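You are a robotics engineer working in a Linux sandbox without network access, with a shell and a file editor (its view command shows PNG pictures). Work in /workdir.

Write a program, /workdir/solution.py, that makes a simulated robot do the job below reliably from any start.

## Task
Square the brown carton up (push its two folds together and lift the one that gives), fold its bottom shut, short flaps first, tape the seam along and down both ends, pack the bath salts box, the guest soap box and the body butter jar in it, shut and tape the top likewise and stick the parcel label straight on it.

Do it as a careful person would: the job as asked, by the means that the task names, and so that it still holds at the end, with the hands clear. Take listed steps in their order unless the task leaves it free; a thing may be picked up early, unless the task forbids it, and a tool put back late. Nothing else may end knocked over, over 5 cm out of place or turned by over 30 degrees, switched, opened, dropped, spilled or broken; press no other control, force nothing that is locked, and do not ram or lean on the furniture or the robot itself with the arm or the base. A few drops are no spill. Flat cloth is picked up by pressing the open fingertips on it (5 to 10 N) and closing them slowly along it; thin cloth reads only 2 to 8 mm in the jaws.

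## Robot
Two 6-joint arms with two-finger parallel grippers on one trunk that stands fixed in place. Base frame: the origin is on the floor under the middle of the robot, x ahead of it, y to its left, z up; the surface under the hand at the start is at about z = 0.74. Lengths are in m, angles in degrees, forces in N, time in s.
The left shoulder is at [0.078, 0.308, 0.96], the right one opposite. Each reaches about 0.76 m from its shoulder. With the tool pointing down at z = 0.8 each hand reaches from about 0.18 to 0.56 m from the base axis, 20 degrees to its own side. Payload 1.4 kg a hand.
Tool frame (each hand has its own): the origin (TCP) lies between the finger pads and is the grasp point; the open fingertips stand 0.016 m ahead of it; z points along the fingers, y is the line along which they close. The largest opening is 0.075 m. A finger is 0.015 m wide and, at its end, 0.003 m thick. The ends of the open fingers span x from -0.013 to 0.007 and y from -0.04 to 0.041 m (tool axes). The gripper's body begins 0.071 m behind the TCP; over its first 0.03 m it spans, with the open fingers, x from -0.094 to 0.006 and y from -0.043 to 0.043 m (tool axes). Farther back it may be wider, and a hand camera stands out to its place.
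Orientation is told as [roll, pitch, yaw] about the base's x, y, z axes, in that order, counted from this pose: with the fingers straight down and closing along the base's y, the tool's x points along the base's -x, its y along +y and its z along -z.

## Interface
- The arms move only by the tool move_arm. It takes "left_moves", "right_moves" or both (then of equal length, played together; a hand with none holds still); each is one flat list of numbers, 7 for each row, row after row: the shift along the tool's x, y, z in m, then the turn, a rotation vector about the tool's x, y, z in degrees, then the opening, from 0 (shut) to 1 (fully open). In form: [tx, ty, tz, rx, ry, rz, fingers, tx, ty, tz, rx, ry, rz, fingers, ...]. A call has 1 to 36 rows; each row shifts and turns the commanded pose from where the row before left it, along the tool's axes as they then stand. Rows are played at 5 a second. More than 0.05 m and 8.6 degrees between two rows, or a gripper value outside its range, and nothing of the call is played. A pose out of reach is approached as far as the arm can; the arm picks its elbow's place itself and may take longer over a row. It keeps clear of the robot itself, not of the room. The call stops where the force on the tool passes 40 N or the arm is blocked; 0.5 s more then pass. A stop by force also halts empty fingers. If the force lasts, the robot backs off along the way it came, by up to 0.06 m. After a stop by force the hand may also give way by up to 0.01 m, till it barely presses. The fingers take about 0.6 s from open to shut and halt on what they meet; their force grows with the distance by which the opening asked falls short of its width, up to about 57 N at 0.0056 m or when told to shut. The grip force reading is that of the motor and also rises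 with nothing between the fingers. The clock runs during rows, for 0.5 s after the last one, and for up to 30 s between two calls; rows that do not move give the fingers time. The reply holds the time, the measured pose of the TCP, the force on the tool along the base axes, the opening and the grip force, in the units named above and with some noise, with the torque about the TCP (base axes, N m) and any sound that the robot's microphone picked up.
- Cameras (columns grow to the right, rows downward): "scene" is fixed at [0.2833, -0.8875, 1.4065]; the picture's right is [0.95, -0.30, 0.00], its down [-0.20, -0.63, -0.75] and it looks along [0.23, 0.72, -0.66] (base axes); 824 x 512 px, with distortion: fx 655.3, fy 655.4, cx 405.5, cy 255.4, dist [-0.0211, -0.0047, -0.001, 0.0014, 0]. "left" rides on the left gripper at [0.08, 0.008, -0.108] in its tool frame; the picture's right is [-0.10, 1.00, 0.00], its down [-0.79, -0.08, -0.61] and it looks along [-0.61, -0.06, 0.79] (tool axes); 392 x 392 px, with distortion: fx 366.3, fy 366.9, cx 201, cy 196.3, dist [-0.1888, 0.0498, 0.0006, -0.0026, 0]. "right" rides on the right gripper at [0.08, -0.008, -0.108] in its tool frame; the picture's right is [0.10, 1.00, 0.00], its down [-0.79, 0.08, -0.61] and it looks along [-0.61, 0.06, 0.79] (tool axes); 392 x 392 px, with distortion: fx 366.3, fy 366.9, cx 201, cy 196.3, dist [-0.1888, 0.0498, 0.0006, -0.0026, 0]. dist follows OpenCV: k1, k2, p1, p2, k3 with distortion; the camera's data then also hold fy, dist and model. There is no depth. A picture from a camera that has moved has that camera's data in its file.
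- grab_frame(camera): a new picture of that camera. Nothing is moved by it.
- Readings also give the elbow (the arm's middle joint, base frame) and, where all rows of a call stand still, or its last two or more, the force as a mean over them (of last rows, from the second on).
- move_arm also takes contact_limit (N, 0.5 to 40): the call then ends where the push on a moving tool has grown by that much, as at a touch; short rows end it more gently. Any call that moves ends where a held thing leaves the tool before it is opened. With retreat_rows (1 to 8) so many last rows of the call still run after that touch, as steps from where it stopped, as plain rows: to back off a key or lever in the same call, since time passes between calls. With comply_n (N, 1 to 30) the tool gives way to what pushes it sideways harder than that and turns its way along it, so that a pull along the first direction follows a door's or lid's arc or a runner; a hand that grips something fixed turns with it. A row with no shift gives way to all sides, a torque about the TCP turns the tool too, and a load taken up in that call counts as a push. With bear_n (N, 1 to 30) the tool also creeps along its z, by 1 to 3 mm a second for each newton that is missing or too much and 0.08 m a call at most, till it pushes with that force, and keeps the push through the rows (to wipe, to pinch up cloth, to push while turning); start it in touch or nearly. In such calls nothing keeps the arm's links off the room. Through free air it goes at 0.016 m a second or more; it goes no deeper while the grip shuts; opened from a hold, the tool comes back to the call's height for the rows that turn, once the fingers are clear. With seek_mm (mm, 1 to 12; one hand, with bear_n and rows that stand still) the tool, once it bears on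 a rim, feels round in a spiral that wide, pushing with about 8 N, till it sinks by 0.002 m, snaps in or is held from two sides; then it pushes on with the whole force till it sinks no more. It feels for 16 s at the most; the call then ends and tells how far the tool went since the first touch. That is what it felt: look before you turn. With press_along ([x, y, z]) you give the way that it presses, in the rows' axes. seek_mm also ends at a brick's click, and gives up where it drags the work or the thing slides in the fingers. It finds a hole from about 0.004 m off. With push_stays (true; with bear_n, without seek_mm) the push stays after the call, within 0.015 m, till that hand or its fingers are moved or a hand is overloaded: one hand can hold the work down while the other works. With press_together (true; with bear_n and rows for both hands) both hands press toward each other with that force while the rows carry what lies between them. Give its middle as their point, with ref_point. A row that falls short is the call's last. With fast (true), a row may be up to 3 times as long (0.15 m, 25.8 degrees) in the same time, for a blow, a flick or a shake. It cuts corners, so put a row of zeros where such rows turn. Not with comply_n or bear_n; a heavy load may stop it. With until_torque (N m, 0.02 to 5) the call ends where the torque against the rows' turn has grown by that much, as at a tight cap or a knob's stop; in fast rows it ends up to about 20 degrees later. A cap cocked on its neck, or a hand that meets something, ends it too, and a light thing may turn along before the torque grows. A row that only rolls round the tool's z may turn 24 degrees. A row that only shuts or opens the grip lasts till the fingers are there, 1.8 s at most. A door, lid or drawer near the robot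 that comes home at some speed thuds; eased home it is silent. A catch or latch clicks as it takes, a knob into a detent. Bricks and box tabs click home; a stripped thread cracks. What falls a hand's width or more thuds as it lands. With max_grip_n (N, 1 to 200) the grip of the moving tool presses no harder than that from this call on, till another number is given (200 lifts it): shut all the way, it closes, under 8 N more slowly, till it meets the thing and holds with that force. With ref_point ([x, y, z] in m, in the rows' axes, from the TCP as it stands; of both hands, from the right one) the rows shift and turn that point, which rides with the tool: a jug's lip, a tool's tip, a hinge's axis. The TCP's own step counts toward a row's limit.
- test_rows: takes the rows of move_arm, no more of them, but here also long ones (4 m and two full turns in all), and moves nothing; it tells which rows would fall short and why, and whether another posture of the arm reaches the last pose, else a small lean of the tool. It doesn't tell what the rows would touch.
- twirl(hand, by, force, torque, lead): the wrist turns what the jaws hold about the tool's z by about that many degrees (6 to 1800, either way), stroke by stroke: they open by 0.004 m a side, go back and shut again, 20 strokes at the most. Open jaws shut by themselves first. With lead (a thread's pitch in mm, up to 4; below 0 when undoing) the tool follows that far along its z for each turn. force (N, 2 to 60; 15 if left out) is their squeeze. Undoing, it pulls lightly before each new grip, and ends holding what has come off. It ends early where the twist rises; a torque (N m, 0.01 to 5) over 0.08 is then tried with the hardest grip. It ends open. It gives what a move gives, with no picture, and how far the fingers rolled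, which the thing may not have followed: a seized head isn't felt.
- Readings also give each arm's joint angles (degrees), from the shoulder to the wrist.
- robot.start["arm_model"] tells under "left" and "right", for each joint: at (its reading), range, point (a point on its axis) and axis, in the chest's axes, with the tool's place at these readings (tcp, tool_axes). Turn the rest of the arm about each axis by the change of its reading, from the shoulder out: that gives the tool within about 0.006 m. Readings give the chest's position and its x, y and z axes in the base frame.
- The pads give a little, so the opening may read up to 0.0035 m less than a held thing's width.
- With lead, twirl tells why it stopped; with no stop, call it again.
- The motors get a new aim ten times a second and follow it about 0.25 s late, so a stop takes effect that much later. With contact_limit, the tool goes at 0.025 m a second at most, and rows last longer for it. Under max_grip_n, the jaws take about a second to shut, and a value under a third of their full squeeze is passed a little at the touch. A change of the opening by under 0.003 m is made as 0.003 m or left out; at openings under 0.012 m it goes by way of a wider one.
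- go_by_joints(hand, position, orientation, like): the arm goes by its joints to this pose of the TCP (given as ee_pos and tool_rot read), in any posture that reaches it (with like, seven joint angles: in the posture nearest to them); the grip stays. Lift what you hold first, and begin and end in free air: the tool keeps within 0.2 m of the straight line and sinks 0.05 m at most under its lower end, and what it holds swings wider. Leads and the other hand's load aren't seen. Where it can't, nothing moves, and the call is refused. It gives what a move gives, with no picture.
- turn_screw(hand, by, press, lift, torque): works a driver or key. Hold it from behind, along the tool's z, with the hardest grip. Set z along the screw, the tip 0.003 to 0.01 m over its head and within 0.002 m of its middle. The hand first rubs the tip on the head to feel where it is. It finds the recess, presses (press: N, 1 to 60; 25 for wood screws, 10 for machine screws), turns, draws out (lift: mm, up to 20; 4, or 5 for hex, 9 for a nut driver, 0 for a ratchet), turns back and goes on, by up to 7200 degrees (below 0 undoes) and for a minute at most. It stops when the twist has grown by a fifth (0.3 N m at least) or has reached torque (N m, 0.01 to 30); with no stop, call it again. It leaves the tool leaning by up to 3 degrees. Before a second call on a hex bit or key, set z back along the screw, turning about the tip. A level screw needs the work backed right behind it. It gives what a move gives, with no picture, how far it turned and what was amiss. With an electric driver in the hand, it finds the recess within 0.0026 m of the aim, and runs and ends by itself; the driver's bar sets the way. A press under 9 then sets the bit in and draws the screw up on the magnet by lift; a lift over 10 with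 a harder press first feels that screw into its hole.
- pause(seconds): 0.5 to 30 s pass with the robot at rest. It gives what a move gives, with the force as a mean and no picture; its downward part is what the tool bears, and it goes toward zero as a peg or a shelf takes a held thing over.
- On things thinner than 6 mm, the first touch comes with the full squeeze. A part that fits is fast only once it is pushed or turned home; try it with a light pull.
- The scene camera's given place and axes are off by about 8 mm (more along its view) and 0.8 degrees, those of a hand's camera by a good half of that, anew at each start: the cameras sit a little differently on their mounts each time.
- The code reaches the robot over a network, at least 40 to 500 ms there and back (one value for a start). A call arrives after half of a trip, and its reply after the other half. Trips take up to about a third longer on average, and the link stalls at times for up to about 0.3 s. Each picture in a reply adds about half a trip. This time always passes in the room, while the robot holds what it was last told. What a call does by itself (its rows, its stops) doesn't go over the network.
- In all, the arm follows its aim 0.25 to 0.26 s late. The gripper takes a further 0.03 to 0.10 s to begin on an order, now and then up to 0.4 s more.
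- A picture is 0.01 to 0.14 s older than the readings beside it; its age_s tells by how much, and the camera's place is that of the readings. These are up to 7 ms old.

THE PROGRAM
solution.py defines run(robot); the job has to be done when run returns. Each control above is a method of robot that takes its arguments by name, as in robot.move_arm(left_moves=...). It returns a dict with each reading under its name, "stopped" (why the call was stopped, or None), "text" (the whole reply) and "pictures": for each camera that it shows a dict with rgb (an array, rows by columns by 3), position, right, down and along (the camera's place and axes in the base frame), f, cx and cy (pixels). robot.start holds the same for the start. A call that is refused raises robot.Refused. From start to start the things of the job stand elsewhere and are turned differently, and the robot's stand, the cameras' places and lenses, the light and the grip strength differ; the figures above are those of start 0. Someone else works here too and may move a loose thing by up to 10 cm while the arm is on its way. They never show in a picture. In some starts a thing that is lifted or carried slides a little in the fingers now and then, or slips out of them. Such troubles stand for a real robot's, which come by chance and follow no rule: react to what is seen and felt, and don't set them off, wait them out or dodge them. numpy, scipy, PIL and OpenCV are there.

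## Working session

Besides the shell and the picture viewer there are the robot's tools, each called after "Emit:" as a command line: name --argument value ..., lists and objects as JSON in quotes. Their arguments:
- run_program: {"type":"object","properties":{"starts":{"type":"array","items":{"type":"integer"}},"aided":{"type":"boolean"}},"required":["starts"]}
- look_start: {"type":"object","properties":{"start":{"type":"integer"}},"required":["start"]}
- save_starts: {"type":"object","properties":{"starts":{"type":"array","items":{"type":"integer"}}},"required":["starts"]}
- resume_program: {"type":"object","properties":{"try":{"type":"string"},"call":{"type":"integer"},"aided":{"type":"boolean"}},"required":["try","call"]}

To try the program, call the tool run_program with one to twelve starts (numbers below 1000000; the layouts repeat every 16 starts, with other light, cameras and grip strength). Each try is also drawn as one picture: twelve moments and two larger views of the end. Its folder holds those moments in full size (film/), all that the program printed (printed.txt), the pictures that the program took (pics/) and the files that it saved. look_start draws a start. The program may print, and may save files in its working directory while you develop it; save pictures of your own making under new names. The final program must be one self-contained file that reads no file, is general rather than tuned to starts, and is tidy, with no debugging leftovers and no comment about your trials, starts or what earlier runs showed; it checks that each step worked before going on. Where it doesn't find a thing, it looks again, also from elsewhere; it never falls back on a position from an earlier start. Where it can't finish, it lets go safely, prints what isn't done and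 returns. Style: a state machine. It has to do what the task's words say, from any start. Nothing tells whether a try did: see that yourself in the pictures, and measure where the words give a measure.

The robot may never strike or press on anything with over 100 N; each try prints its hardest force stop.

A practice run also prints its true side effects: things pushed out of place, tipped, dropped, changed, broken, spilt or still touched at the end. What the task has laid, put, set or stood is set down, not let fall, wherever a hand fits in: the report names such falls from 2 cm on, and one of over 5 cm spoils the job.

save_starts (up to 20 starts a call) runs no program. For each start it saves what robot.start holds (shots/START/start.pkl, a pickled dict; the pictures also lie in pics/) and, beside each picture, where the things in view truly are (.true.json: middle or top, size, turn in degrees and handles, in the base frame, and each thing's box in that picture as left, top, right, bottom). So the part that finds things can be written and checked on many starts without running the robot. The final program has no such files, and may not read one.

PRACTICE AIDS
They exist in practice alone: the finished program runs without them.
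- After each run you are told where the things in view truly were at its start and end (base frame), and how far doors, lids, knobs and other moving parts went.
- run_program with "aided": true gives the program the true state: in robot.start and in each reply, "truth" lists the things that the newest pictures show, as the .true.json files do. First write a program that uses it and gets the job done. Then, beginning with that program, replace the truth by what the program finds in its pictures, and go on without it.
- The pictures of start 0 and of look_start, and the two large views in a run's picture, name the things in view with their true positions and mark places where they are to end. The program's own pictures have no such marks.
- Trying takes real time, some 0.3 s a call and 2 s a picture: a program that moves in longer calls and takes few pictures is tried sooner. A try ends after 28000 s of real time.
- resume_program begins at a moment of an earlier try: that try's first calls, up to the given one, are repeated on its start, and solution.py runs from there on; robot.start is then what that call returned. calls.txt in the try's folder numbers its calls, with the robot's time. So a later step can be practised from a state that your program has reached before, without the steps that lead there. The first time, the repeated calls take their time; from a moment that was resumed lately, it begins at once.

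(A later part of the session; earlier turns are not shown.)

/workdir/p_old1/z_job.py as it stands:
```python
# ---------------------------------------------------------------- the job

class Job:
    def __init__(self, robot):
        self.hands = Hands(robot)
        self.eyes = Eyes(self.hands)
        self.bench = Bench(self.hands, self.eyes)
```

```bash
cd /workdir && for s in 69 71 72 73 74 76 77 78 91; do echo "--- $s"; sed -n '/^DROP/,$p' runs/127_start$s/log.txt | grep "^DROP\|^SEE [sj]\|^PRINT\|^rooms\|^relay\|^width\|^IN \|^CONFIRM [sj]" | sed 's/rooms \([a-z]*\) ([-0-9,]*) ([-0-9,]*)/\1/' | cut -c1-75 | head -${N:-17}; done
```

```text
--- 69
DROP salts (548,51,978) 5 16
PRINT pack: test drop
IN salts(-292,109,35)t88 soap(-44,-35,22)t0 jar(43,-35,27)t0
SEE salts 0 (114,-2,-2) [0.51 0.27] miss(4,4,2) tilt88
SEE salts 0 (117,-1,-4) [0.57 0.33] miss(7,5,0) tilt88
SEE salts 2 (116,-5,-183) [0.99 0.62] miss(6,1,1) tilt88
SEE salts 2 (-2,-1,179) [0.98 0.65] miss(4,0,0) tilt88
salts direct -495
relay salts (455,71,165) -25 3 3 [False]
width 0.0378
SEE salts 2 (-1,3,0) [0.99 0.78] miss(2,1,1) tilt90
salts direct 7
width 0.0378
SEE salts 2 (15,4,0) [0.99 0.47] miss(2,0,0) tilt90
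IN salts(-1,49,33)t90 soap(-44,-35,22)t0 jar(43,-35,27)t0
IN salts(-2,49,33)t90 soap(-44,-35,22)t0 jar(42,-35,27)t0
--- 71
DROP salts (445,20,937) 5 19
PRINT pack: test drop
IN salts(-256,-9,28)t4 soap(-42,-35,22)t0 jar(43,-32,27)t0
SEE salts 0 (68,-23,-11) [0.78 0.89] miss(2,4,0) tilt4
SEE salts 0 (0,-1,0) [0.85 0.86] miss(1,3,1) tilt4
salts direct 14
CONFIRM salts (-1,1,0) [0.95 1.  ] miss(1,3,0) tilt4
width 0.0521
SEE salts 0 (11,2,181) [0.86 0.81] miss(3,2,0) tilt0
IN salts(0,45,26)t0 soap(-42,-35,22)t0 jar(43,-32,27)t0
IN salts(0,45,26)t0 soap(-42,-36,22)t0 jar(43,-32,27)t0
PRINT short_flaps: the short flaps jam
IN salts(0,45,26)t0 soap(-43,-35,22)t0 jar(43,-33,27)t0
IN salts(0,46,26)t0 soap(-44,-35,22)t0 jar(42,-32,27)t0
PRINT far_flap: the long flap is not between the fingers
PRINT far_flap: stopped in row 4 (left hand): the force on the tool passed 
--- 72
DROP salts (507,-197,1012) 24 27
PRINT pack: test drop
IN salts(-35,52,33)t90 soap(-39,-37,23)t0 jar(44,-36,28)t0
SEE salts 0 (12,69,-98) [0.43 0.15] miss(-97,341,80) tilt90
SEE salts 0 (-101,-132,24) [0.36 0.  ] miss(-210,141,22) tilt90
SEE salts 2 (-27,10,-189) [0.59 0.03] miss(-136,282,-11) tilt90
SEE salts 0 (-18,17,-9) [0.37 0.15] miss(-127,290,-11) tilt90
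SEE salts 2 (-25,10,-187) [0.58 0.1 ] miss(-134,283,-9) tilt90
SEE salts 0 (-87,44,-11) [0.54 0.  ] miss(-196,316,-13) tilt90
SEE salts 0 (-87,26,-10) [0.47 0.  ] miss(-196,299,-13) tilt90
SEE salts 0 (-126,-40,0) [0.5 0.2] miss(-124,252,-10) tilt90
SEE salts 0 (62,-266,-267) [0.13 0.32] miss(63,27,83) tilt90
SEE salts 0 (102,2,-274) [0.54 0.12] miss(103,294,76) tilt90
SEE salts 0 (-127,-31,0) [0.47 0.21] miss(-125,262,-10) tilt90
SEE salts 0 (-69,-136,-270) [0.5 0. ] miss(-67,157,81) tilt90
PRINT pack: the salts was not found
IN salts(-35,52,33)t90 soap(-39,-37,23)t0 jar(44,-36,28)t0
--- 73
DROP jar (440,-194,1024) 15 26
PRINT pack: test drop
SEE jar 0 (90,11,-1) [0.67 0.35] miss(44,142,0) tilt0
SEE jar 0 (1,107,1) [0.77 0.46] miss(-46,238,0) tilt0
SEE jar 0 (0,1,-1) [0.76 0.46] miss(-45,239,0) tilt0
jar direct 14
CONFIRM jar (-6,-48,0) [0.62 0.62] miss(-52,191,0) tilt0
width 0.0528
SEE jar 0 (102,-108,88) [0.42 0.  ] miss(76,-248,0) tilt0
SEE jar 0 (29,139,87) [1.  0.5] miss(3,-1,0) tilt0
SEE jar 0 (-3,2,1) [1.   0.55] miss(1,1,0) tilt0
IN salts(-277,57,23)t0 soap(35,-37,22)t5 jar(-96,-1,27)t0
SEE soap 0 (95,-24,1) [0.89 0.49] miss(83,336,-6) tilt5
SEE soap 0 (-1,-44,0) [0.88 0.5 ] miss(82,291,-6) tilt5
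soap direct -11
relay soap (390,3,90) -20 9 9 [False]
CONFIRM soap (1,-10,-3) [0.66 0.04] miss(83,281,-9) tilt5
--- 74
DROP soap (465,-113,1010) 14 22
PRINT pack: test drop
IN salts(-385,39,23)t0 soap(-7,17,21)t177 jar(41,-35,27)t0
SEE soap 0 (111,96,-68) [0.74 0.23] miss(37,316,-5) tilt177
SEE soap 0 (108,138,-76) [0.96 0.45] miss(33,358,-13) tilt177
SEE soap 0 (-1,40,1) [0.83 0.5 ] miss(32,397,-13) tilt177
soap direct -139
relay soap (384,-6,165) 0 12 12 [False]
CONFIRM soap (-24,-68,-89) [0.84 0.23] miss(9,329,79) tilt177
width 0.0518
SEE soap 0 (-1,9,0) [0.77 0.48] miss(-78,229,63) tilt177
soap direct 13
CONFIRM soap (-1,6,-1) [0.54 0.14] miss(-78,235,61) tilt177
width 0.0518
SEE soap 0 (61,-26,187) [0.62 0.24] miss(-1,2,-1) tilt177
SEE soap 0 (71,-24,188) [0.6  0.18] miss(9,4,0) tilt177
SEE soap 1 (59,-26,172) [0.46 0.8 ] miss(-3,3,-16) tilt177
--- 76
DROP soap (507,40,969) 5 18
PRINT pack: test drop
IN salts(-279,16,23)t0 soap(-403,77,21)t166 jar(44,-36,27)t0
SEE soap 0 (97,-27,0) [0.74 0.51] miss(-63,-106,87) tilt166
SEE soap 0 (60,110,-87) [0.64 0.54] miss(-3,4,0) tilt166
SEE soap 0 (2,-3,0) [0.57 0.36] miss(0,1,0) tilt166
SEE soap 0 (3,-1,7) [0.46 0.51] miss(0,3,7) tilt166
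SEE soap 1 (4,-10,-180) [0.89 0.52] miss(1,-6,1) tilt166
soap direct -137
relay soap (389,-42,180) -15 10 10 [False]
width 0.0555
PRINT pack: the soap is not between the fingers
IN salts(-278,16,23)t0 soap(-399,80,21)t165 jar(44,-36,27)t0
SEE soap 1 (3,-4,359) [0.93 0.57] miss(2,-6,0) tilt165
soap direct -133
relay soap (389,-42,180) -15 10 10 [False]
width 0.0548
--- 77
DROP soap (532,-154,1020) 11 16
PRINT pack: test drop
IN salts(-301,64,23)t0 soap(-216,-16,24)t8 jar(46,-35,27)t0
SEE soap 0 (1,-111,-70) [0.82 0.64] miss(-1,5,0) tilt8
SEE soap 0 (0,-5,1) [0.81 0.66] miss(-1,-1,2) tilt8
soap direct 9
CONFIRM soap (7,9,-3) [0.85 1.  ] miss(6,8,-1) tilt8
width 0.052
SEE soap 0 (-4,5,178) [0.96 0.95] miss(1,3,0) tilt0
IN salts(-302,59,23)t0 soap(-46,-38,22)t0 jar(46,-34,27)t0
SEE salts 0 (-10,8,1) [1.   0.88] miss(3,1,0) tilt0
salts direct -204
relay salts (516,-28,90) -35 13 13 [False]
CONFIRM salts (-4,-4,0) [1.   0.64] miss(-1,-3,0) tilt0
width 0.0518
PRINT pack: stopped in row 4 (left hand): the held thing left the tool; the
IN salts(-300,70,23)t0 soap(-46,-38,22)t0 jar(46,-34,27)t0
--- 78
DROP salts (506,-58,1021) 15 28
PRINT pack: test drop
IN salts(-148,58,26)t90 soap(-43,-37,22)t0 jar(43,-34,27)t0
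SEE salts 0 (89,-104,52) [0.41 0.12] miss(-3,47,0) tilt90
SEE salts 0 (-133,-132,-16) [0.56 0.  ] miss(-225,19,-68) tilt90
SEE salts 2 (96,-153,53) [0.97 0.18] miss(4,-3,1) tilt90
SEE salts 2 (93,-153,-128) [0.92 0.29] miss(1,-3,-1) tilt90
salts direct -116
IN salts(-148,58,26)t90 soap(-43,-37,22)t0 jar(43,-34,27)t0
IN salts(-191,81,26)t90 soap(-43,-37,22)t0 jar(42,-35,27)t0
SEE salts 2 (1,2,0) [0.91 0.38] miss(2,0,0) tilt90
salts direct -117
IN salts(-191,81,26)t90 soap(-43,-37,22)t0 jar(42,-35,27)t0
IN salts(-242,80,26)t90 soap(-43,-37,22)t0 jar(43,-34,27)t0
SEE salts 2 (0,-2,0) [0.99 0.22] miss(2,-2,0) tilt90
SEE salts 2 (0,-1,0) [0.99 0.26] miss(2,-1,0) tilt90
salts direct -118
--- 91
DROP soap (468,-1,1034) 9 16
PRINT pack: test drop
IN salts(-304,35,23)t0 soap(-203,78,15)t0 jar(47,-33,27)t0
SEE soap 0 (94,-157,176) [0.86 0.36] miss(-2,7,3) tilt0
SEE soap 0 (2,-6,-2) [0.98 0.96] miss(1,1,1) tilt0
soap direct 12
CONFIRM soap (2,10,1) [0.94 1.  ] miss(3,12,1) tilt0
width 0.0502
SEE soap 0 (1,-4,179) [0.86 1.  ] miss(10,-3,1) tilt0
IN salts(-305,52,23)t0 soap(-42,-34,22)t0 jar(47,-33,27)t0
SEE salts 0 (2,-3,4) [0.95 1.  ] miss(0,-1,0) tilt0
salts direct -157
relay salts (442,75,105) -5 11 11 [False]
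CONFIRM salts (1,-1,-1) [0.98 0.75] miss(1,-2,0) tilt0
width 0.0519
SEE salts 0 (6,3,0) [0.98 0.94] miss(0,-1,0) tilt0
salts direct 13
```

```bash
cd /workdir && for r in 111_start11 111_start14 118_start25 122_start26 125_start53 127_start72; do echo "--- $r"; grep -B2 -A60 "^PRINT.*row \(1\|17\|2[0-9]\) (right hand): the held" runs/$r/log.txt | grep "left the\|^SEE gun\|^move_gun\|^PRINT\|^#.* R(.*w2[0-9]" | sed 's/ \(legs\|up\)(.*z[78][0-9]* / /' | cut -c1-120 | head -8; done; grep -h "^move_gun [123]" runs/11[2-7]*/log.txt | head; sed -n '/^def plan_route/,/^def /p' p/b_kinematics.py
```

```text
--- 111_start11
#895 R(405,-616,812)e(4,-2,0)f(1,0,-8)w22 
#896 R(472,-537,989)e(-5,1,26)f(-4,5,-1)w0 heard: thud | stopped in row 22 (right hand): the held thing left the tool; t
PRINT tape: stopped in row 22 (right hand): the held thing left the tool; the commanded pose is now the measured one
SEE gun (71,0,48) [0.6  0.33] miss(-139,-22,-67) tilt0
SEE gun (4,74,3) [0.61 0.37] miss(-206,52,67) tilt0
SEE gun (63,6,45) [0.53 0.27] miss(-147,-17,-71) tilt0
SEE gun (12,178,-46) [0.78 0.41] miss(-198,156,19) tilt0
PRINT tape: stopped in row 2 (right hand): the force on the tool passed its limit at 47 N (the readings are from after t
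--- 111_start14
#1015 R(525,-631,809)e(4,-1,-3)f(1,-1,-7)w22 
#1016 R(503,-582,976)e(1,3,13)f(0,0,0)w0 stopped in row 26 (right hand): the held thing left the tool; the commanded pos
PRINT tape: stopped in row 26 (right hand): the held thing left the tool; the commanded pose is now the measured one
SEE gun (-65,-51,-101) [0.48 0.51] miss(6,100,22) tilt90
SEE gun (-65,-64,-108) [0.42 0.6 ] miss(6,87,16) tilt90
SEE gun (-42,-33,-83) [0.39 0.51] miss(29,119,41) tilt90
SEE gun (-79,-139,46) [0.33 0.53] miss(-8,12,-11) tilt90
SEE gun (-85,-126,46) [0.37 0.53] miss(-14,25,-11) tilt90
--- 118_start25
#454 R(442,-651,882)e(42,14,70)f(-1,1,2)w0 stopped in row 21 (right hand): the held thing left the tool; the commanded p
PRINT recover: stopped in row 21 (right hand): the held thing left the tool; the commanded pose is now the measured one
SEE gun 0 (98,108,-130) [0.61 0.37] miss(45,249,-14) tilt0
SEE gun 0 (76,114,-120) [0.59 0.4 ] miss(24,255,-4) tilt0
SEE gun 0 (98,108,-130) [0.6  0.38] miss(46,249,-14) tilt0
SEE gun 0 (55,-141,65) [0.92 0.89] miss(3,0,1) tilt0
PRINT tape: the gun is out of reach
SEE gun 0 (-1,0,-1) [0.93 1.  ] miss(2,0,0) tilt0
--- 122_start26
#310 R(422,-596,825)e(9,-2,14)f(1,-1,2)w0 stopped in row 24 (right hand): the held thing left the tool; the commanded po
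PRINT tape: stopped in row 24 (right hand): the held thing left the tool; the commanded pose is now the measured one
SEE gun 0 (-23,-8,-32) [0.92 0.81] miss(1,-1,0) tilt0
SEE gun 0 (1,-4,2) [0.81 0.79] miss(2,-5,2) tilt0
move_gun 0 12 0 (0,-22,0) (371,-615,27)
#388 R(448,-608,751)e(0,1,0)f(0,-1,3)w22 
#389 R(452,-612,807)e(4,-2,-4)f(1,0,-8)w22 
#390 R(412,-598,817)e(0,-4,5)f(1,1,-2)w22 
--- 125_start53
#250 R(527,-583,812)e(14,-7,0)f(2,0,-5)w29 
#251 R(526,-580,820)e(119,22,8)f(-4,4,-1)w0 stopped in row 1 (right hand): the held thing left the tool; the commanded p
PRINT tape: stopped in row 1 (right hand): the held thing left the tool; the commanded pose is now the measured one
SEE gun 0 (-70,-16,-1) [0.91 0.91] miss(-1,-2,1) tilt0
SEE gun 0 (0,0,0) [0.89 0.92] miss(-1,-2,1) tilt0
move_gun 0 12 0 (0,-22,0) (364,-616,21)
#280 R(505,-593,751)e(-2,2,0)f(2,-2,4)w22 
#281 R(512,-597,809)e(5,-1,-3)f(1,-1,-7)w22 
--- 127_start72
#442 R(517,-568,1009)e(104,23,193)f(0,0,0)w0 heard: thud | stopped in row 17 (right hand): the held thing left the tool;
PRINT tape: stopped in row 17 (right hand): the held thing left the tool; the commanded pose is now the measured one
def plan_route(side, start, goal, hand, boxes, other):
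    """Joint way points from start to goal that keep clear, and by how much they fail to."""
    shares = np.linspace(0, 1, 9)[1:, None]
    ends = clearance(side, np.array([start, goal]), hand, boxes, other)
    end_places = arm_balls(side, np.array([start, goal]), hand)[0]

    def judge(vias):
        knots = np.concatenate([np.tile(start, (len(vias), 1, 1)), vias, np.tile(goal, (len(vias), 1, 1))], 1)
        legs = np.diff(knots, axis=1)
        joints = (knots[:, :-1, None] + shares * legs[:, :, None]).reshape(-1, 6)
        places = arm_balls(side, joints, hand)[0]
        need = np.minimum(0.035, (ends[:, None] + 0.3 * np.linalg.norm(places - end_places[:, None], axis=-1)).min(0))
        room = clearance(side, joints, hand, boxes, other)
        lack = np.maximum(need - room, 0).max(1).reshape(len(vias), -1)
        hit = np.maximum(np.minimum(need - 0.01, 0.008) - room, 0).max(1).reshape(len(vias), -1)
        length = np.linalg.norm(legs * JOINT_WEIGHTS, axis=-1).sum(1)
        return length + 2000 * lack.sum(1) + 20000 * hit.sum(1), hit.max(1), lack.max(1)

    best = (start + np.array([[1 / 3], [2 / 3]]) * (goal - start))[None]
    scores = judge(best)
    if scores[2][0] > 0.003:
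        random = np.random.default_rng(0)
        for spread in (35, 30, 20, 14, 9, 6, 4):
            noise = random.normal(size=(40, 2, 6)) + random.normal(size=(40, 1, 6))
            tries = best[random.integers(len(best), size=40)] + noise * spread * [0.4, 0.5, 0.6, 0.7, 0.6, 0.6]
            tries = np.concatenate([best, np.clip(tries, JOINT_LOW + 6, JOINT_HIGH - 6)])
            scores = judge(tries)
            order = np.argsort(scores[0])[:4]
            best, scores = tries[order], [s[order] for s in scores]
    return [*best[0], goal], scores[1][0]
```

```bash
cd /workdir && cat exp/data.py; ls runs/127_start78/mark* | tail -22 | xargs -n1 basename | tr '\n' ' '; grep "^rooms" runs/127_start78/log.txt | tail -3; n=$(grep -n "^PRINT short_flaps" runs/127_start71/log.txt | head -1 | cut -d: -f1); sed -n $((n-8)),$((n+110))p runs/127_start71/log.txt | grep -v "^CONFIRM\|^IN\|^lag" | sed 's/e([-0-9,]*)//g; s/ t-*90 z792//' | cut -c1-140
```

```text
"""views at the marks that follow a look"""
import sys,glob,os,json; sys.path.insert(0,'/workdir'); sys.path.insert(0,'/workdir/exp')
from lib1 import *
import lib1
from PIL import Image
def stream(f):
    out=[]
    with open(f,'rb') as h:
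        while True:
            try: out.append(pickle.load(h))
            except EOFError: return out
class Replay:
    def __init__(s,d):
        s.d=d; s.obs=stream(d+'/obs.pkl'); g=[o for o in s.obs if o['call']=='grab_frame']
        fs=sorted(glob.glob(d+'/pics/*.png'),key=lambda f:int(os.path.basename(f).split('_')[0]))[-len(g):]
        s.file={o['n']:(f,o) for f,o in zip(fs,g)}
        s.start=dict(next(o for o in s.obs if 'left_ee_pos' in o),pictures={c:dict(position=[0,0,0],right=[1,0,0],down=[0,1,0],along=[0,0,1]) for c in('scene','left','right')})
    def grab_frame(s,camera):
        f,o=s.file[s.n]; assert f.endswith(camera+'.png'),(f,camera)
        return dict(pictures={camera:dict(o['pictures'][camera],rgb=np.array(Image.open(f).convert('RGB')))})
    def job(s,mark):
        M=pickle.load(open(mark,'rb')); job=Job(s); thaw(job,M['state']); s.truth=M['truth']; return job
    def views(s,job,ns):
        out=[]
        for n in ns:
            r=[o for o in s.obs if o['n']<=n and 'left_ee_pos' in o][-1]
            for a in (job.hands.left,job.hands.right): a.read(r)
            s.n=n; cam=list(s.file[n][1]['pictures'])[0]; out.append(job.eyes.view(getattr(job.hands,cam,None)))
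        return out
def looks(pattern):
    for d in sorted(glob.glob('/workdir/runs/'+pattern)):
        if not os.path.exists(d+'/looks.pkl'): continue
        R=Replay(d); marks=sorted((pickle.load(open(m,'rb'))['n'],m) for m in glob.glob(d+'/mark_*.pkl'))
        for L in stream(d+'/looks.pkl'):
            if L['tag']=='gun': continue
            job=R.job(min(marks,key=lambda m:abs(m[0]-L['n']))[1]); C=Carton(0,0,0); c=L['carton']; C=Carton(*c['place'][:2],c['yaw'],c['skew'],[90]*4 if min(c['flaps'])>84 else c['flaps'],c['lower'],c['lying'])
            ns=[n for n in sorted(R.file) if n<=L['n']][-3:]; job.bench.places=L['places']
            yield os.path.basename(d),L['tag'],job,C,R.views(job,ns)
def draw(view,shape,colour=(255,0,0),centre=None,half=.2,size=400):
    im=np.array(view.picture['rgb']).copy(); im[view.free==0]//=2; k=3; im=cv2.resize(im,None,fx=k,fy=k,interpolation=cv2.INTER_CUBIC)
    for sh,col in (shape if isinstance(shape,list) else [(shape,colour)]):
        for p in view.project(view.seen_edges(sh,.004)[2]): cv2.circle(im,tuple(int(x) for x in (p+.5)*k),1,col,-1)
    if centre is None: return im
    c=view.project(centre)*k; r=half*view.picture['f']*k/norm(centre-view.eye)
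    return np.array(Image.fromarray(im).crop(tuple(int(x) for x in (*(c-r),*(c+r)))).resize((size,size),Image.LANCZOS))
def sheet(ims,cols,out='/workdir/v/a.png'):
    ims=list(ims)
    while len(ims)%cols: ims.append(ims[0]*0)
    Image.fromarray(np.vstack([np.hstack(ims[i:i+cols]) for i in range(0,len(ims),cols)])).save(out)
def judged(pattern,states=None):
    """(run, state, job, views) at each mark that follows a judge"""
    for d in sorted(glob.glob('/workdir/runs/'+pattern)):
        R=Replay(d); ms=sorted(glob.glob(d+'/mark_*-*.pkl'))
        for a,m in zip(ms,ms[1:]):
            name=m.split('-')[-1][:-4]; n=int(m.split('mark_')[-1][:4])
            if a.endswith('judge.pkl') and (not states or name in states):
                job=R.job(m); yield os.path.basename(d),n,name,job,R.views(job,[k for k in sorted(R.file) if k<=n][-3:])
mark_0592-judge.pkl mark_0598-pack.pkl mark_0622-judge.pkl mark_0628-shift.pkl mark_0646-judge.pkl mark_0652-pack.pkl mark_0658-judge.pkl mark_0664-shift.pkl mark_0682-judge.pkl mark_0688-pack.pkl mark_0700-judge.pkl mark_0706-pack.pkl mark_0718-judge.pkl mark_0724-pack.pkl mark_0730-judge.pkl mark_0736-pack.pkl mark_0772-judge.pkl mark_0778-pack.pkl mark_0790-judge.pkl mark_0796-pack.pkl mark_0845-give_up.pkl mark_0847-finish.pkl rooms salts (-47,-43,-37,-30,-22,-13,-4,4,9,4,-9,-22,-36,-49,-60) (14,-14,-89) direct -118
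rooms salts (-47,-43,-37,-30,-22,-13,-4,4,9,4,-9,-22,-35,-48,-59) (14,-14,-89) direct -118
rooms salts (-47,-43,-37,-30,-22,-13,-4,4,9,4,-9,-22,-36,-49,-60) (14,-14,-89) direct -108
== short_flaps 651 t=1157
#652 R(361,-379,1008)f(-5,2,-4)w75 up(447,-182,-89,91)(0,1,3,0) 
#653 L(431,-54,907)f(6,-5,1)w45 up(447,-182,-89,91)(0,1,3,0) 
#654 R(438,-306,910)f(-1,1,2)w45 up(447,-182,-89,91)(0,1,3,0) 
#656 L(439,-58,910)f(-1,0,-2)w45 R(444,-304,907)f(5,-3,1)w45 up(447,-182,-89,91)(0,1,3,0) 
#661 L(446,-85,901)f(-6,16,5)w46 R(445,-276,901)f(4,-12,6)w46 up(447,-182,-89,91)(0,2,3,2) 
PRINT short_flaps: the short flaps jam
== recover 662 t=1175
#663 L(446,-79,897)f(6,-2,1)w61 up(447,-172,-89,90)(0,2,3,2) 
#664 L(439,-71,1005)f(-6,4,-3)w61 up(445,-163,-88,90)(0,2,3,1) 
#665 R(445,-261,904)f(-1,1,-1)w60 up(445,-162,-88,90)(0,1,3,1) 
#666 R(437,-276,1009)f(-5,3,-4)w60 up(445,-162,-88,90)(0,1,3,1) 
== judge 666 t=1182
#667 R(378,-169,1064)f(4,-1,2)w75 up(445,-162,-88,90)(0,1,3,1) 
#668 L(363,-15,1032)f(5,-2,1)w75 up(445,-162,-88,90)(0,1,3,1) 
CARTON up(446,-161,-88,90)(1,2,1,0) 430 0.71 miss(1,0,0,0)(1,0,-1,-1)
== spread 672 t=1189
#673 L(366,382,1007)f(5,0,3)w75 up(445,-162,-88,90)(0,1,3,1) 
#674 R(492,-160,957)f(-3,-2,0)w60 up(445,-162,-88,90)(0,1,3,1) 
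#676 R(495,-160,957)f(1,1,2)w60 up(445,-162,-88,90)(0,1,3,1) 
#680 R(498,-160,899)f(0,0,2)w60 up(445,-162,-88,90)(0,1,3,1) 
#682 R(499,-161,896)f(0,1,3)w60 up(445,-162,-88,90)(0,1,3,1) 
#683 R(526,-162,891)f(6,1,1)w60 up(447,-162,-88,90)(0,1,-4,1) t92 z794 
#685 R(523,-161,895)f(8,3,0)w60 up(450,-164,-87,90)(0,1,-1,1) 
#686 R(504,-159,956)f(0,-1,-3)w60 up(450,-164,-87,90)(0,1,1,1) 
== judge 686 t=1215
#687 R(301,-151,1050)f(5,1,2)w75 up(450,-164,-87,90)(0,1,1,1) 
#688 L(309,20,1079)f(5,0,3)w75 up(450,-164,-87,90)(0,1,1,1) 
CARTON up(451,-163,-88,90)(0,1,-1,0) 575 0.79 miss(1,0,-1,0)(0,-1,-1,-1)
== short_flaps 692 t=1221
#693 R(360,-379,1009)f(-5,2,-3)w75 up(450,-164,-87,90)(0,1,1,1) 
#694 L(435,-39,910)f(-1,0,4)w45 up(450,-164,-87,90)(0,1,1,1) 
#695 R(443,-287,909)f(2,-1,2)w45 up(450,-164,-87,90)(0,1,1,1) 
#697 L(439,-41,909)f(-7,4,0)w45 R(449,-285,910)f(-7,1,0)w45 up(450,-164,-87,90)(0,1,1,1) 
#702 L(445,-83,905)f(-6,10,3)w45 R(450,-243,904)f(1,-6,5)w45 up(450,-164,-87,90)(0,21,1,21) 
#703 L(447,-110,883)f(-6,10,2)w45 R(449,-215,883)f(-2,-4,4)w45 up(450,-164,-87,90)(0,57,1,57) 
#704 L(447,-121,848)f(7,-4,3)w45 R(448,-203,851)f(4,-2,3)w45 up(450,-164,-87,90)(0,93,1,96) 
#705 L(458,-131,834)f(-6,8,2)w45 R(456,-199,831)f(-7,0,3)w45 up(450,-164,-87,90)(0,108,1,102) 
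#707 L(451,-98,941)f(0,-1,-3)w45 R(459,-231,944)f(1,1,-2)w45 up(450,-163,-87,90)(0,61,1,59) 
== judge 707 t=1248
#708 R(371,-143,1084)f(-4,-1,-4)w75 up(450,-163,-87,90)(0,61,1,59) 
#709 L(355,-37,1056)f(-3,0,-2)w75 up(450,-163,-87,90)(0,61,1,59) 
CARTON up(451,-162,-88,90)(1,61,-1,59) 532 0.76 miss(1,2,0,0)(1,0,-1,1)
== far_flap 713 t=1257
lean 20
#714 R(365,-380,1007)f(-5,2,-4)w75 up(450,-163,-87,90)(0,61,1,59) 
#715 L(428,-62,939)f(6,-5,1)w0 up(450,-163,-87,90)(0,61,1,59) 
#717 L(431,-63,942)f(1,0,-3)w0 up(450,-163,-87,90)(0,61,1,59) 
#721 L(435,-97,846)f(-1,1,4)w0 up(450,-163,-87,90)(0,61,1,90) 
#723 L(436,-100,843)f(-1,2,4)w0 up(450,-163,-87,90)(0,61,1,93) 
#724 R(535,-226,945)f(-9,-2,-2)w75 up(450,-163,-87,90)(0,61,1,93) 
#726 R(540,-226,945)f(-6,-1,-1)w75 up(450,-163,-87,90)(0,61,1,93) 
#730 R(553,-227,852)f(-2,1,4)w75 up(450,-163,-87,90)(0,93,1,93) 
#731 R(556,-227,856)f(3,2,1)w75 up(450,-163,-87,90)(0,101,4,93) 
#732 R(561,-227,858)f(-2,0,4)w64 up(451,-164,-87,90)(0,94,3,94) 
#733 R(559,-226,855)f(4,1,4)w53 up(452,-164,-86,90)(0,92,4,94) 
#734 R(556,-226,852)f(5,1,4)w41 up(454,-164,-86,90)(0,91,13,94) 
#735 R(552,-226,854)f(6,0,2)w41 up(453,-165,-86,90)(0,92,22,94) 
#736 R(549,-227,855)f(7,0,1)w37 up(451,-165,-87,90)(0,90,26,94) 
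#737 R(546,-225,853)f(5,0,2)w22 up(456,-163,-87,90)(0,87,35,94) 
#738 R(545,-226,851)f(0,0,0)w15 up(458,-164,-87,90)(0,86,40,93) stopped in row 1 (right hand): the held thing left the tool; the commanded p
#739 R(542,-226,847)f(4,1,0)w3 up(459,-163,-87,91)(0,87,49,92) 
#740 R(541,-226,847)f(2,0,-1)w3 up(459,-164,-87,90)(0,87,49,92) 
#741 R(543,-226,845)f(-10,-4,7)w3 up(460,-163,-86,90)(0,87,50,92) 
#742 L(438,-23,961)f(1,-1,-4)w0 up(461,-163,-86,90)(0,87,50,87) 
#744 L(468,-35,908)f(-1,0,2)w38 up(461,-163,-86,90)(0,87,50,87) 
#746 L(465,-34,903)f(0,-1,2)w38 up(461,-163,-86,90)(0,87,50,87) 
#747 L(501,-53,887)f(-10,31,15)w37 up(465,-179,-87,92)(24,86,50,88) 
#748 L(492,-53,871)f(-7,18,6)w0 up(466,-180,-88,91)(24,87,50,88) 
PRINT far_flap: the long flap is not between the fingers
== recover 749 t=1315
#750 L(494,-51,871)f(-7,10,4)w0 up(466,-180,-88,91)(24,87,50,88) 
#751 L(473,-26,987)f(1,0,-3)w0 up(463,-171,-87,91)(9,86,50,88) 
#752 R(548,-231,850)f(2,-2,1)w18 up(463,-171,-87,91)(9,88,40,88) 
#753 R(522,-229,988)f(0,1,-3)w18 up(453,-171,-87,92)(9,84,19,86) 
== judge 753 t=1322
#755 R(393,-264,1112)f(0,0,-2)w75 up(453,-171,-87,92)(9,84,19,86) 
#756 L(471,50,1090)f(-1,-1,-2)w75 up(453,-171,-87,92)(9,84,19,86) 
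CARTON up(455,-170,-87,92)(8,83,19,86) 564 0.81 miss(2,1,0,0)(-1,0,-1,0)
== far_flap 760 t=1328
lean 20
#761 R(361,-383,1009)f(-2,1,0)w75 up(453,-171,-87,92)(9,84,19,86) 
#762 L(435,-64,940)f(-4,4,0)w0 up(453,-171,-87,92)(9,84,19,86) 
#764 L(435,-70,943)f(-6,5,-2)w0 up(453,-171,-87,92)(9,84,19,86) 
#768 L(439,-112,844)f(0,0,4)w0 up(453,-171,-87,92)(9,84,21,91) 
#770 L(439,-110,840)f(2,-2,0)w0 up(453,-171,-87,92)(9,84,21,96) 
#771 R(539,-229,945)f(-8,-3,-2)w75 up(453,-171,-87,92)(9,83,21,96) 
#773 R(546,-230,946)f(-7,-2,-2)w75 up(453,-171,-87,92)(9,83,21,96) 
#777 R(556,-233,854)f(0,1,10)w75 up(453,-171,-87,92)(8,90,22,96) 
#778 R(562,-231,863)f(0,-1,7)w75 up(456,-171,-86,91)(8,92,34,96) 
#779 R(567,-229,864)f(-4,-1,10)w64 up(457,-171,-86,92)(8,87,27,96) 
#780 R(565,-230,859)f(-2,0,10)w52 up(459,-171,-86,92)(8,87,27,96) 
#781 R(562,-229,855)f(1,0,8)w41 up(461,-172,-85,91)(8,87,27,96) 
#782 R(554,-230,852)f(3,0,2)w41 up(457,-172,-87,92)(8,93,28,96) 
#783 R(552,-231,854)f(6,0,0)w37 up(456,-172,-87,91)(8,91,28,96) 
#784 R(549,-232,850)f(0,0,1)w21 up(457,-172,-87,92)(8,88,37,96) 
#785 R(547,-233,848)f(0,0,0)w11 up(459,-172,-87,92)(8,88,42,96) 
#786 R(545,-233,846)f(4,0,0)w4 up(460,-172,-86,91)(8,87,48,96) 
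#787 R(545,-233,846)f(3,1,0)w4 up(460,-172,-86,91)(8,87,48,96) 
#788 R(548,-232,844)f(-11,-3,8)w4 up(462,-171,-86,92)(6,87,48,96) 
#789 L(437,-30,954)f(0,1,-2)w0 up(463,-171,-86,91)(6,87,48,88) 
#790 L(462,-37,901)f(-3,3,2)w38 up(464,-171,-86,91)(6,87,48,88) 
#792 L(468,-39,901)f(-3,3,2)w38 up(464,-171,-86,91)(6,87,48,88) 
#793 L(508,-61,892)f(-2,9,6)w38 up(470,-190,-90,92)(20,87,48,89) the right wrist leant on something, up to 8 N | stopped in row 4 (left hand
PRINT far_flap: stopped in row 4 (left hand): the force on the tool passed its limit at 40 N (the readings are from after the stop); the com
```

```bash
cd /workdir && wc -l p/* && cat fin.sh && cat p/0_head.txt && cat p/z_job.py
```

```text
     5 p/0_head.txt
    74 p/a_geometry.py
   186 p/b_kinematics.py
   260 p/c_motion.py
   258 p/d_vision.py
   137 p/dev.py
   214 p/e_things.py
   227 p/f_eyes.py
   180 p/g_survey.py
   183 p/h_square.py
   233 p/i_flaps.py
   228 p/j_tape.py
   170 p/k_pack.py
   128 p/l_label.py
   235 p/z_job.py
  2718 total
#!/bin/bash
# final build: the sources without the log lines
cd /workdir; (cat p/0_head.txt; cat p/[a-z]_*.py) | grep -vE "^ +log\(" > ${1:-solution.py}; python3 -m py_compile ${1:-solution.py}
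"""Squares up a flat carton, shuts and tapes its bottom, packs it, shuts and tapes its top and labels it.

The arms and cameras are first calibrated on the things on the table. Then the state machine `Job`, at the end of this
file, does one step at a time and looks at the carton after each to choose the next.
"""
# ---------------------------------------------------------------- the job

PATIENCE = 10
TASKS = {'bottom': 'shutting and taping the bottom', 'top': 'shutting and taping the top',
         'gun': 'putting the tape gun back', 'label': 'sticking the label on'}


class Job:
    """A state machine. Each state does one step; `judge` then looks at what came of it and chooses the next."""

    def __init__(self, robot):
        self.hands = Hands(robot)
        self.eyes = Eyes(self.hands)
        self.bench = Bench(self.hands, self.eyes)
        self.arms = (self.hands.left, self.hands.right)
        self.to_pack = ['jar', 'soap', 'salts']
        self.undone = list(TASKS)
        self.gun_touched, self.last_step, self.goal, self.more_room = False, None, None, 0.0
        self.begun = self.spun = None  # the side last seen with a strip on it, and the one spun round since
        self.tries = collections.Counter()

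    def run(self, state):
        while state:
            attempt = (state.__name__, len(self.undone), len(self.to_pack))
            self.tries[attempt] += 1
            if state != self.judge and self.tries[attempt] > PATIENCE:
                state = self.give_up
            if state not in (self.judge, self.recover, self.shift):
                self.last_step = state
            try:
                state = state()
            except Exception as trouble:
                print(state.__name__ + ':', trouble)
                state = None if state == self.give_up else self.recover

    def survey(self):
        self.bench.survey()
        return self.square

    def judge(self):
        for arm in self.arms:
            arm.idle = True
        carton = self.bench.see_carton()
        if carton.lying:
            return self.turn_over if carton.lower else self.square if carton.skew < 72 else self.stand
        if carton.lower and self.to_pack:
            return self.shift if self.misplaced(self.packing_place(), 0.04, 12) else self.pack
        if carton.shut:
            return self.judge_tape(carton)
        near_flap, right_flap, far_flap, left_flap = carton.flaps
        if self.misplaced(self.bench.work_place(0.155), 0.02 if far_flap < 30 else 0.04, 8):
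            return self.shift
        if far_flap < 30:
            if min(left_flap, right_flap) >= 42:
                return self.far_flap
            crooked = max(near_flap, far_flap) > (1 if self.last_step == self.short_flaps else 4)
            return self.spread if crooked and self.last_step != self.spread else self.short_flaps
        return self.near_flap if near_flap < 30 else self.tape

    def judge_tape(self, carton):
        """Each strip covers the right end and over half of the seam; the carton is spun round for the second."""
        bench, half = self.bench, dots(np.linspace(0.006, 0.114, 13), [0], 0.003)
        side = 'top' if carton.lower else 'bottom'
        if abs(wrap(carton.yaw + 90, 180)) > 35:
            self.spun = self.begun
            return self.spin
        if self.misplaced(bench.work_place(0.18), 0.07, 12):
            return self.shift
        views = bench.views + ([] if tape_share(bench.views, carton, END_TAPE) > 0.8 else bench.see_right_end())
        log('TAPED', *(round(tape_share(views, carton, points), 2) for points in (half, half * [-1, 1, 1], END_TAPE)))
        if tape_share(views, carton, half) < 0.95 or tape_share(views, carton, END_TAPE) < 0.8:
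            return self.tape
        self.begun = side
        if self.spun != side or tape_share(views, carton, half * [-1, 1, 1]) < 0.6:
            return self.spin
        if side in self.undone:
            self.undone.remove(side)
        return self.turn_over if side == 'bottom' else self.return_gun if 'gun' in self.undone else self.label

    def misplaced(self, place, distance, angle):
        self.goal, carton = place, self.bench.carton
        return norm(carton.place[:2] - place) > distance or abs(wrap(carton.yaw + 90, 180)) > angle

    def packing_place(self):
        return self.bench.work_place(max(0.18, self.bench.work_place(0)[1] + 0.23) + self.more_room)

    def square(self):
        square_up(self.bench)
        return self.judge

    def stand(self):
        stand_up(self.bench)
        return self.judge

    def shift(self):
        carton = self.bench.carton
        (shift if carton.lower or carton.flaps[0] > 30 else drag)(self.bench, self.goal)
        return self.judge

    def spread(self):
        for flap in (2, 0):
            if self.bench.carton.flaps[flap] > 1:
                spread(self.bench, flap)
        return self.judge

    def short_flaps(self):
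        crease_short_flaps(self.bench)
        return self.judge

    def far_flap(self):
        fold_far_flap(self.bench)
        return self.judge

    def near_flap(self):
        turn_flat(self.bench, 0)
        return self.judge

    def tape(self):
        bench = self.bench
        bench.see('gun')
        if not self.gun_touched:
            bench.homes['gun'], self.gun_touched = bench.places['gun'], True
        if not gun_is_ready(bench):
            move_gun(bench, gun_rest(bench))
            return self.tape
        pick_gun(bench, gun_grip(True))
        bring_gun(bench)
        lay_strip(bench, roller_aside(bench, hold_shut(bench)))
        let_go(bench)
        put_gun(bench, gun_rest(bench))
        return self.judge

    def spin(self):
        spin(self.bench, self.bench.work_place(0.18))
        return self.judge

    def turn_over(self):
        turn_over(self.bench, self.packing_place())
        return self.judge

    def pack(self):
        """An item counts as packed once it is seen in the carton, or was let go there and shows nowhere else."""
        bench, name = self.bench, self.to_pack[0]
        try:
            bench.see(name)
        except NotFound:
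            if not bench.carton.surrounds(bench.places[name]):
                raise
        if bench.carton.surrounds(bench.places[name]):
            del bench.places[self.to_pack.pop(0)]
            return self.judge
        if pack(bench, name):
            return self.pack
        self.to_pack.append(self.to_pack.pop(0))
        self.more_room = min(self.more_room + 0.05, 0.1)
        return self.judge

    def return_gun(self):
        bench = self.bench
        bench.see('gun')
        miss, stance = bench.places['gun'] - bench.homes['gun'], bench.stances['gun']
        if norm(miss[:2]) < 0.02 and abs(wrap(miss[2])) < 10 and not stance:
            self.undone.remove('gun')
            return self.judge
        place = move_gun(bench, bench.homes['gun'])
        if not stance:
            bench.homes['gun'] = place
        return self.return_gun

    def label(self):
        if not self.hands.left.holds:
            self.bench.see('label')
            take_label(self.bench)
        lay_label(self.bench)
        return self.press_label

    def press_label(self):
        for arm in self.arms:
            arm.idle = True
        self.bench.see_carton()
        press_label(self.bench)
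        return self.check_label

    def check_label(self):
        self.bench.see_carton()
        if abs(label_askew(self.bench)) > 5:
            return self.give_up
        self.undone.remove('label')
        return self.finish

    def finish(self):
        for arm in self.arms:
            self.hands.park(arm, self.bench.boxes())

    def give_up(self):
        """Lower what is still held till it touches, let go and get clear."""
        tasks = [TASKS[task] for task in self.undone] + ['packing the ' + name for name in self.to_pack]
        print('Not done:', ', '.join(tasks))
        for arm in self.arms:
            if arm.holds:
                arm.restart()
                with contextlib.suppress(Trouble):
                    self.hands.go(arm, arm.backed((TABLE - arm.tip()[2]) * UP), step=0.01, contact_limit=12)
            if not arm.idle:
                self.hands.draw_back(arm, TABLE + 0.3)
        self.finish()

    def recover(self):
        """Put back what the hands still hold, and draw them back."""
        bench = self.bench
        for arm in self.arms:
            if arm.holds and arm.holds[0] != 'label' and not self.hands.still_holds(arm):
                name, place = arm.holds[:2]
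                bench.places[name], arm.holds = np.array([*arm.p[:2], place[2]]), None
                bench.fallen.add(name)
            if not arm.holds and not arm.idle:
                self.hands.draw_back(arm, bench.carton.rim[2] + 0.11 if bench.carton else TABLE)
        for arm in self.arms:
            if arm.holds:
                name, place, *pose = arm.holds
                arm.restart()
                self.hands.go(arm, arm.backed(0.02 * UP, 0.1 * UP), step=0.02)
                if name == 'gun':
                    put_gun(bench, place, STANCES[name][bench.stances[name]])
                elif name == 'label':
                    return self.label
                else:
                    bench.places[name] = place
                    set_down(bench, arm, name, [raised(pose[0], height) for height in (0.06, 0.015, 0)])
        return self.judge if bench.carton else self.survey


def run(robot):
    job = Job(robot)
    job.run(job.survey)
```

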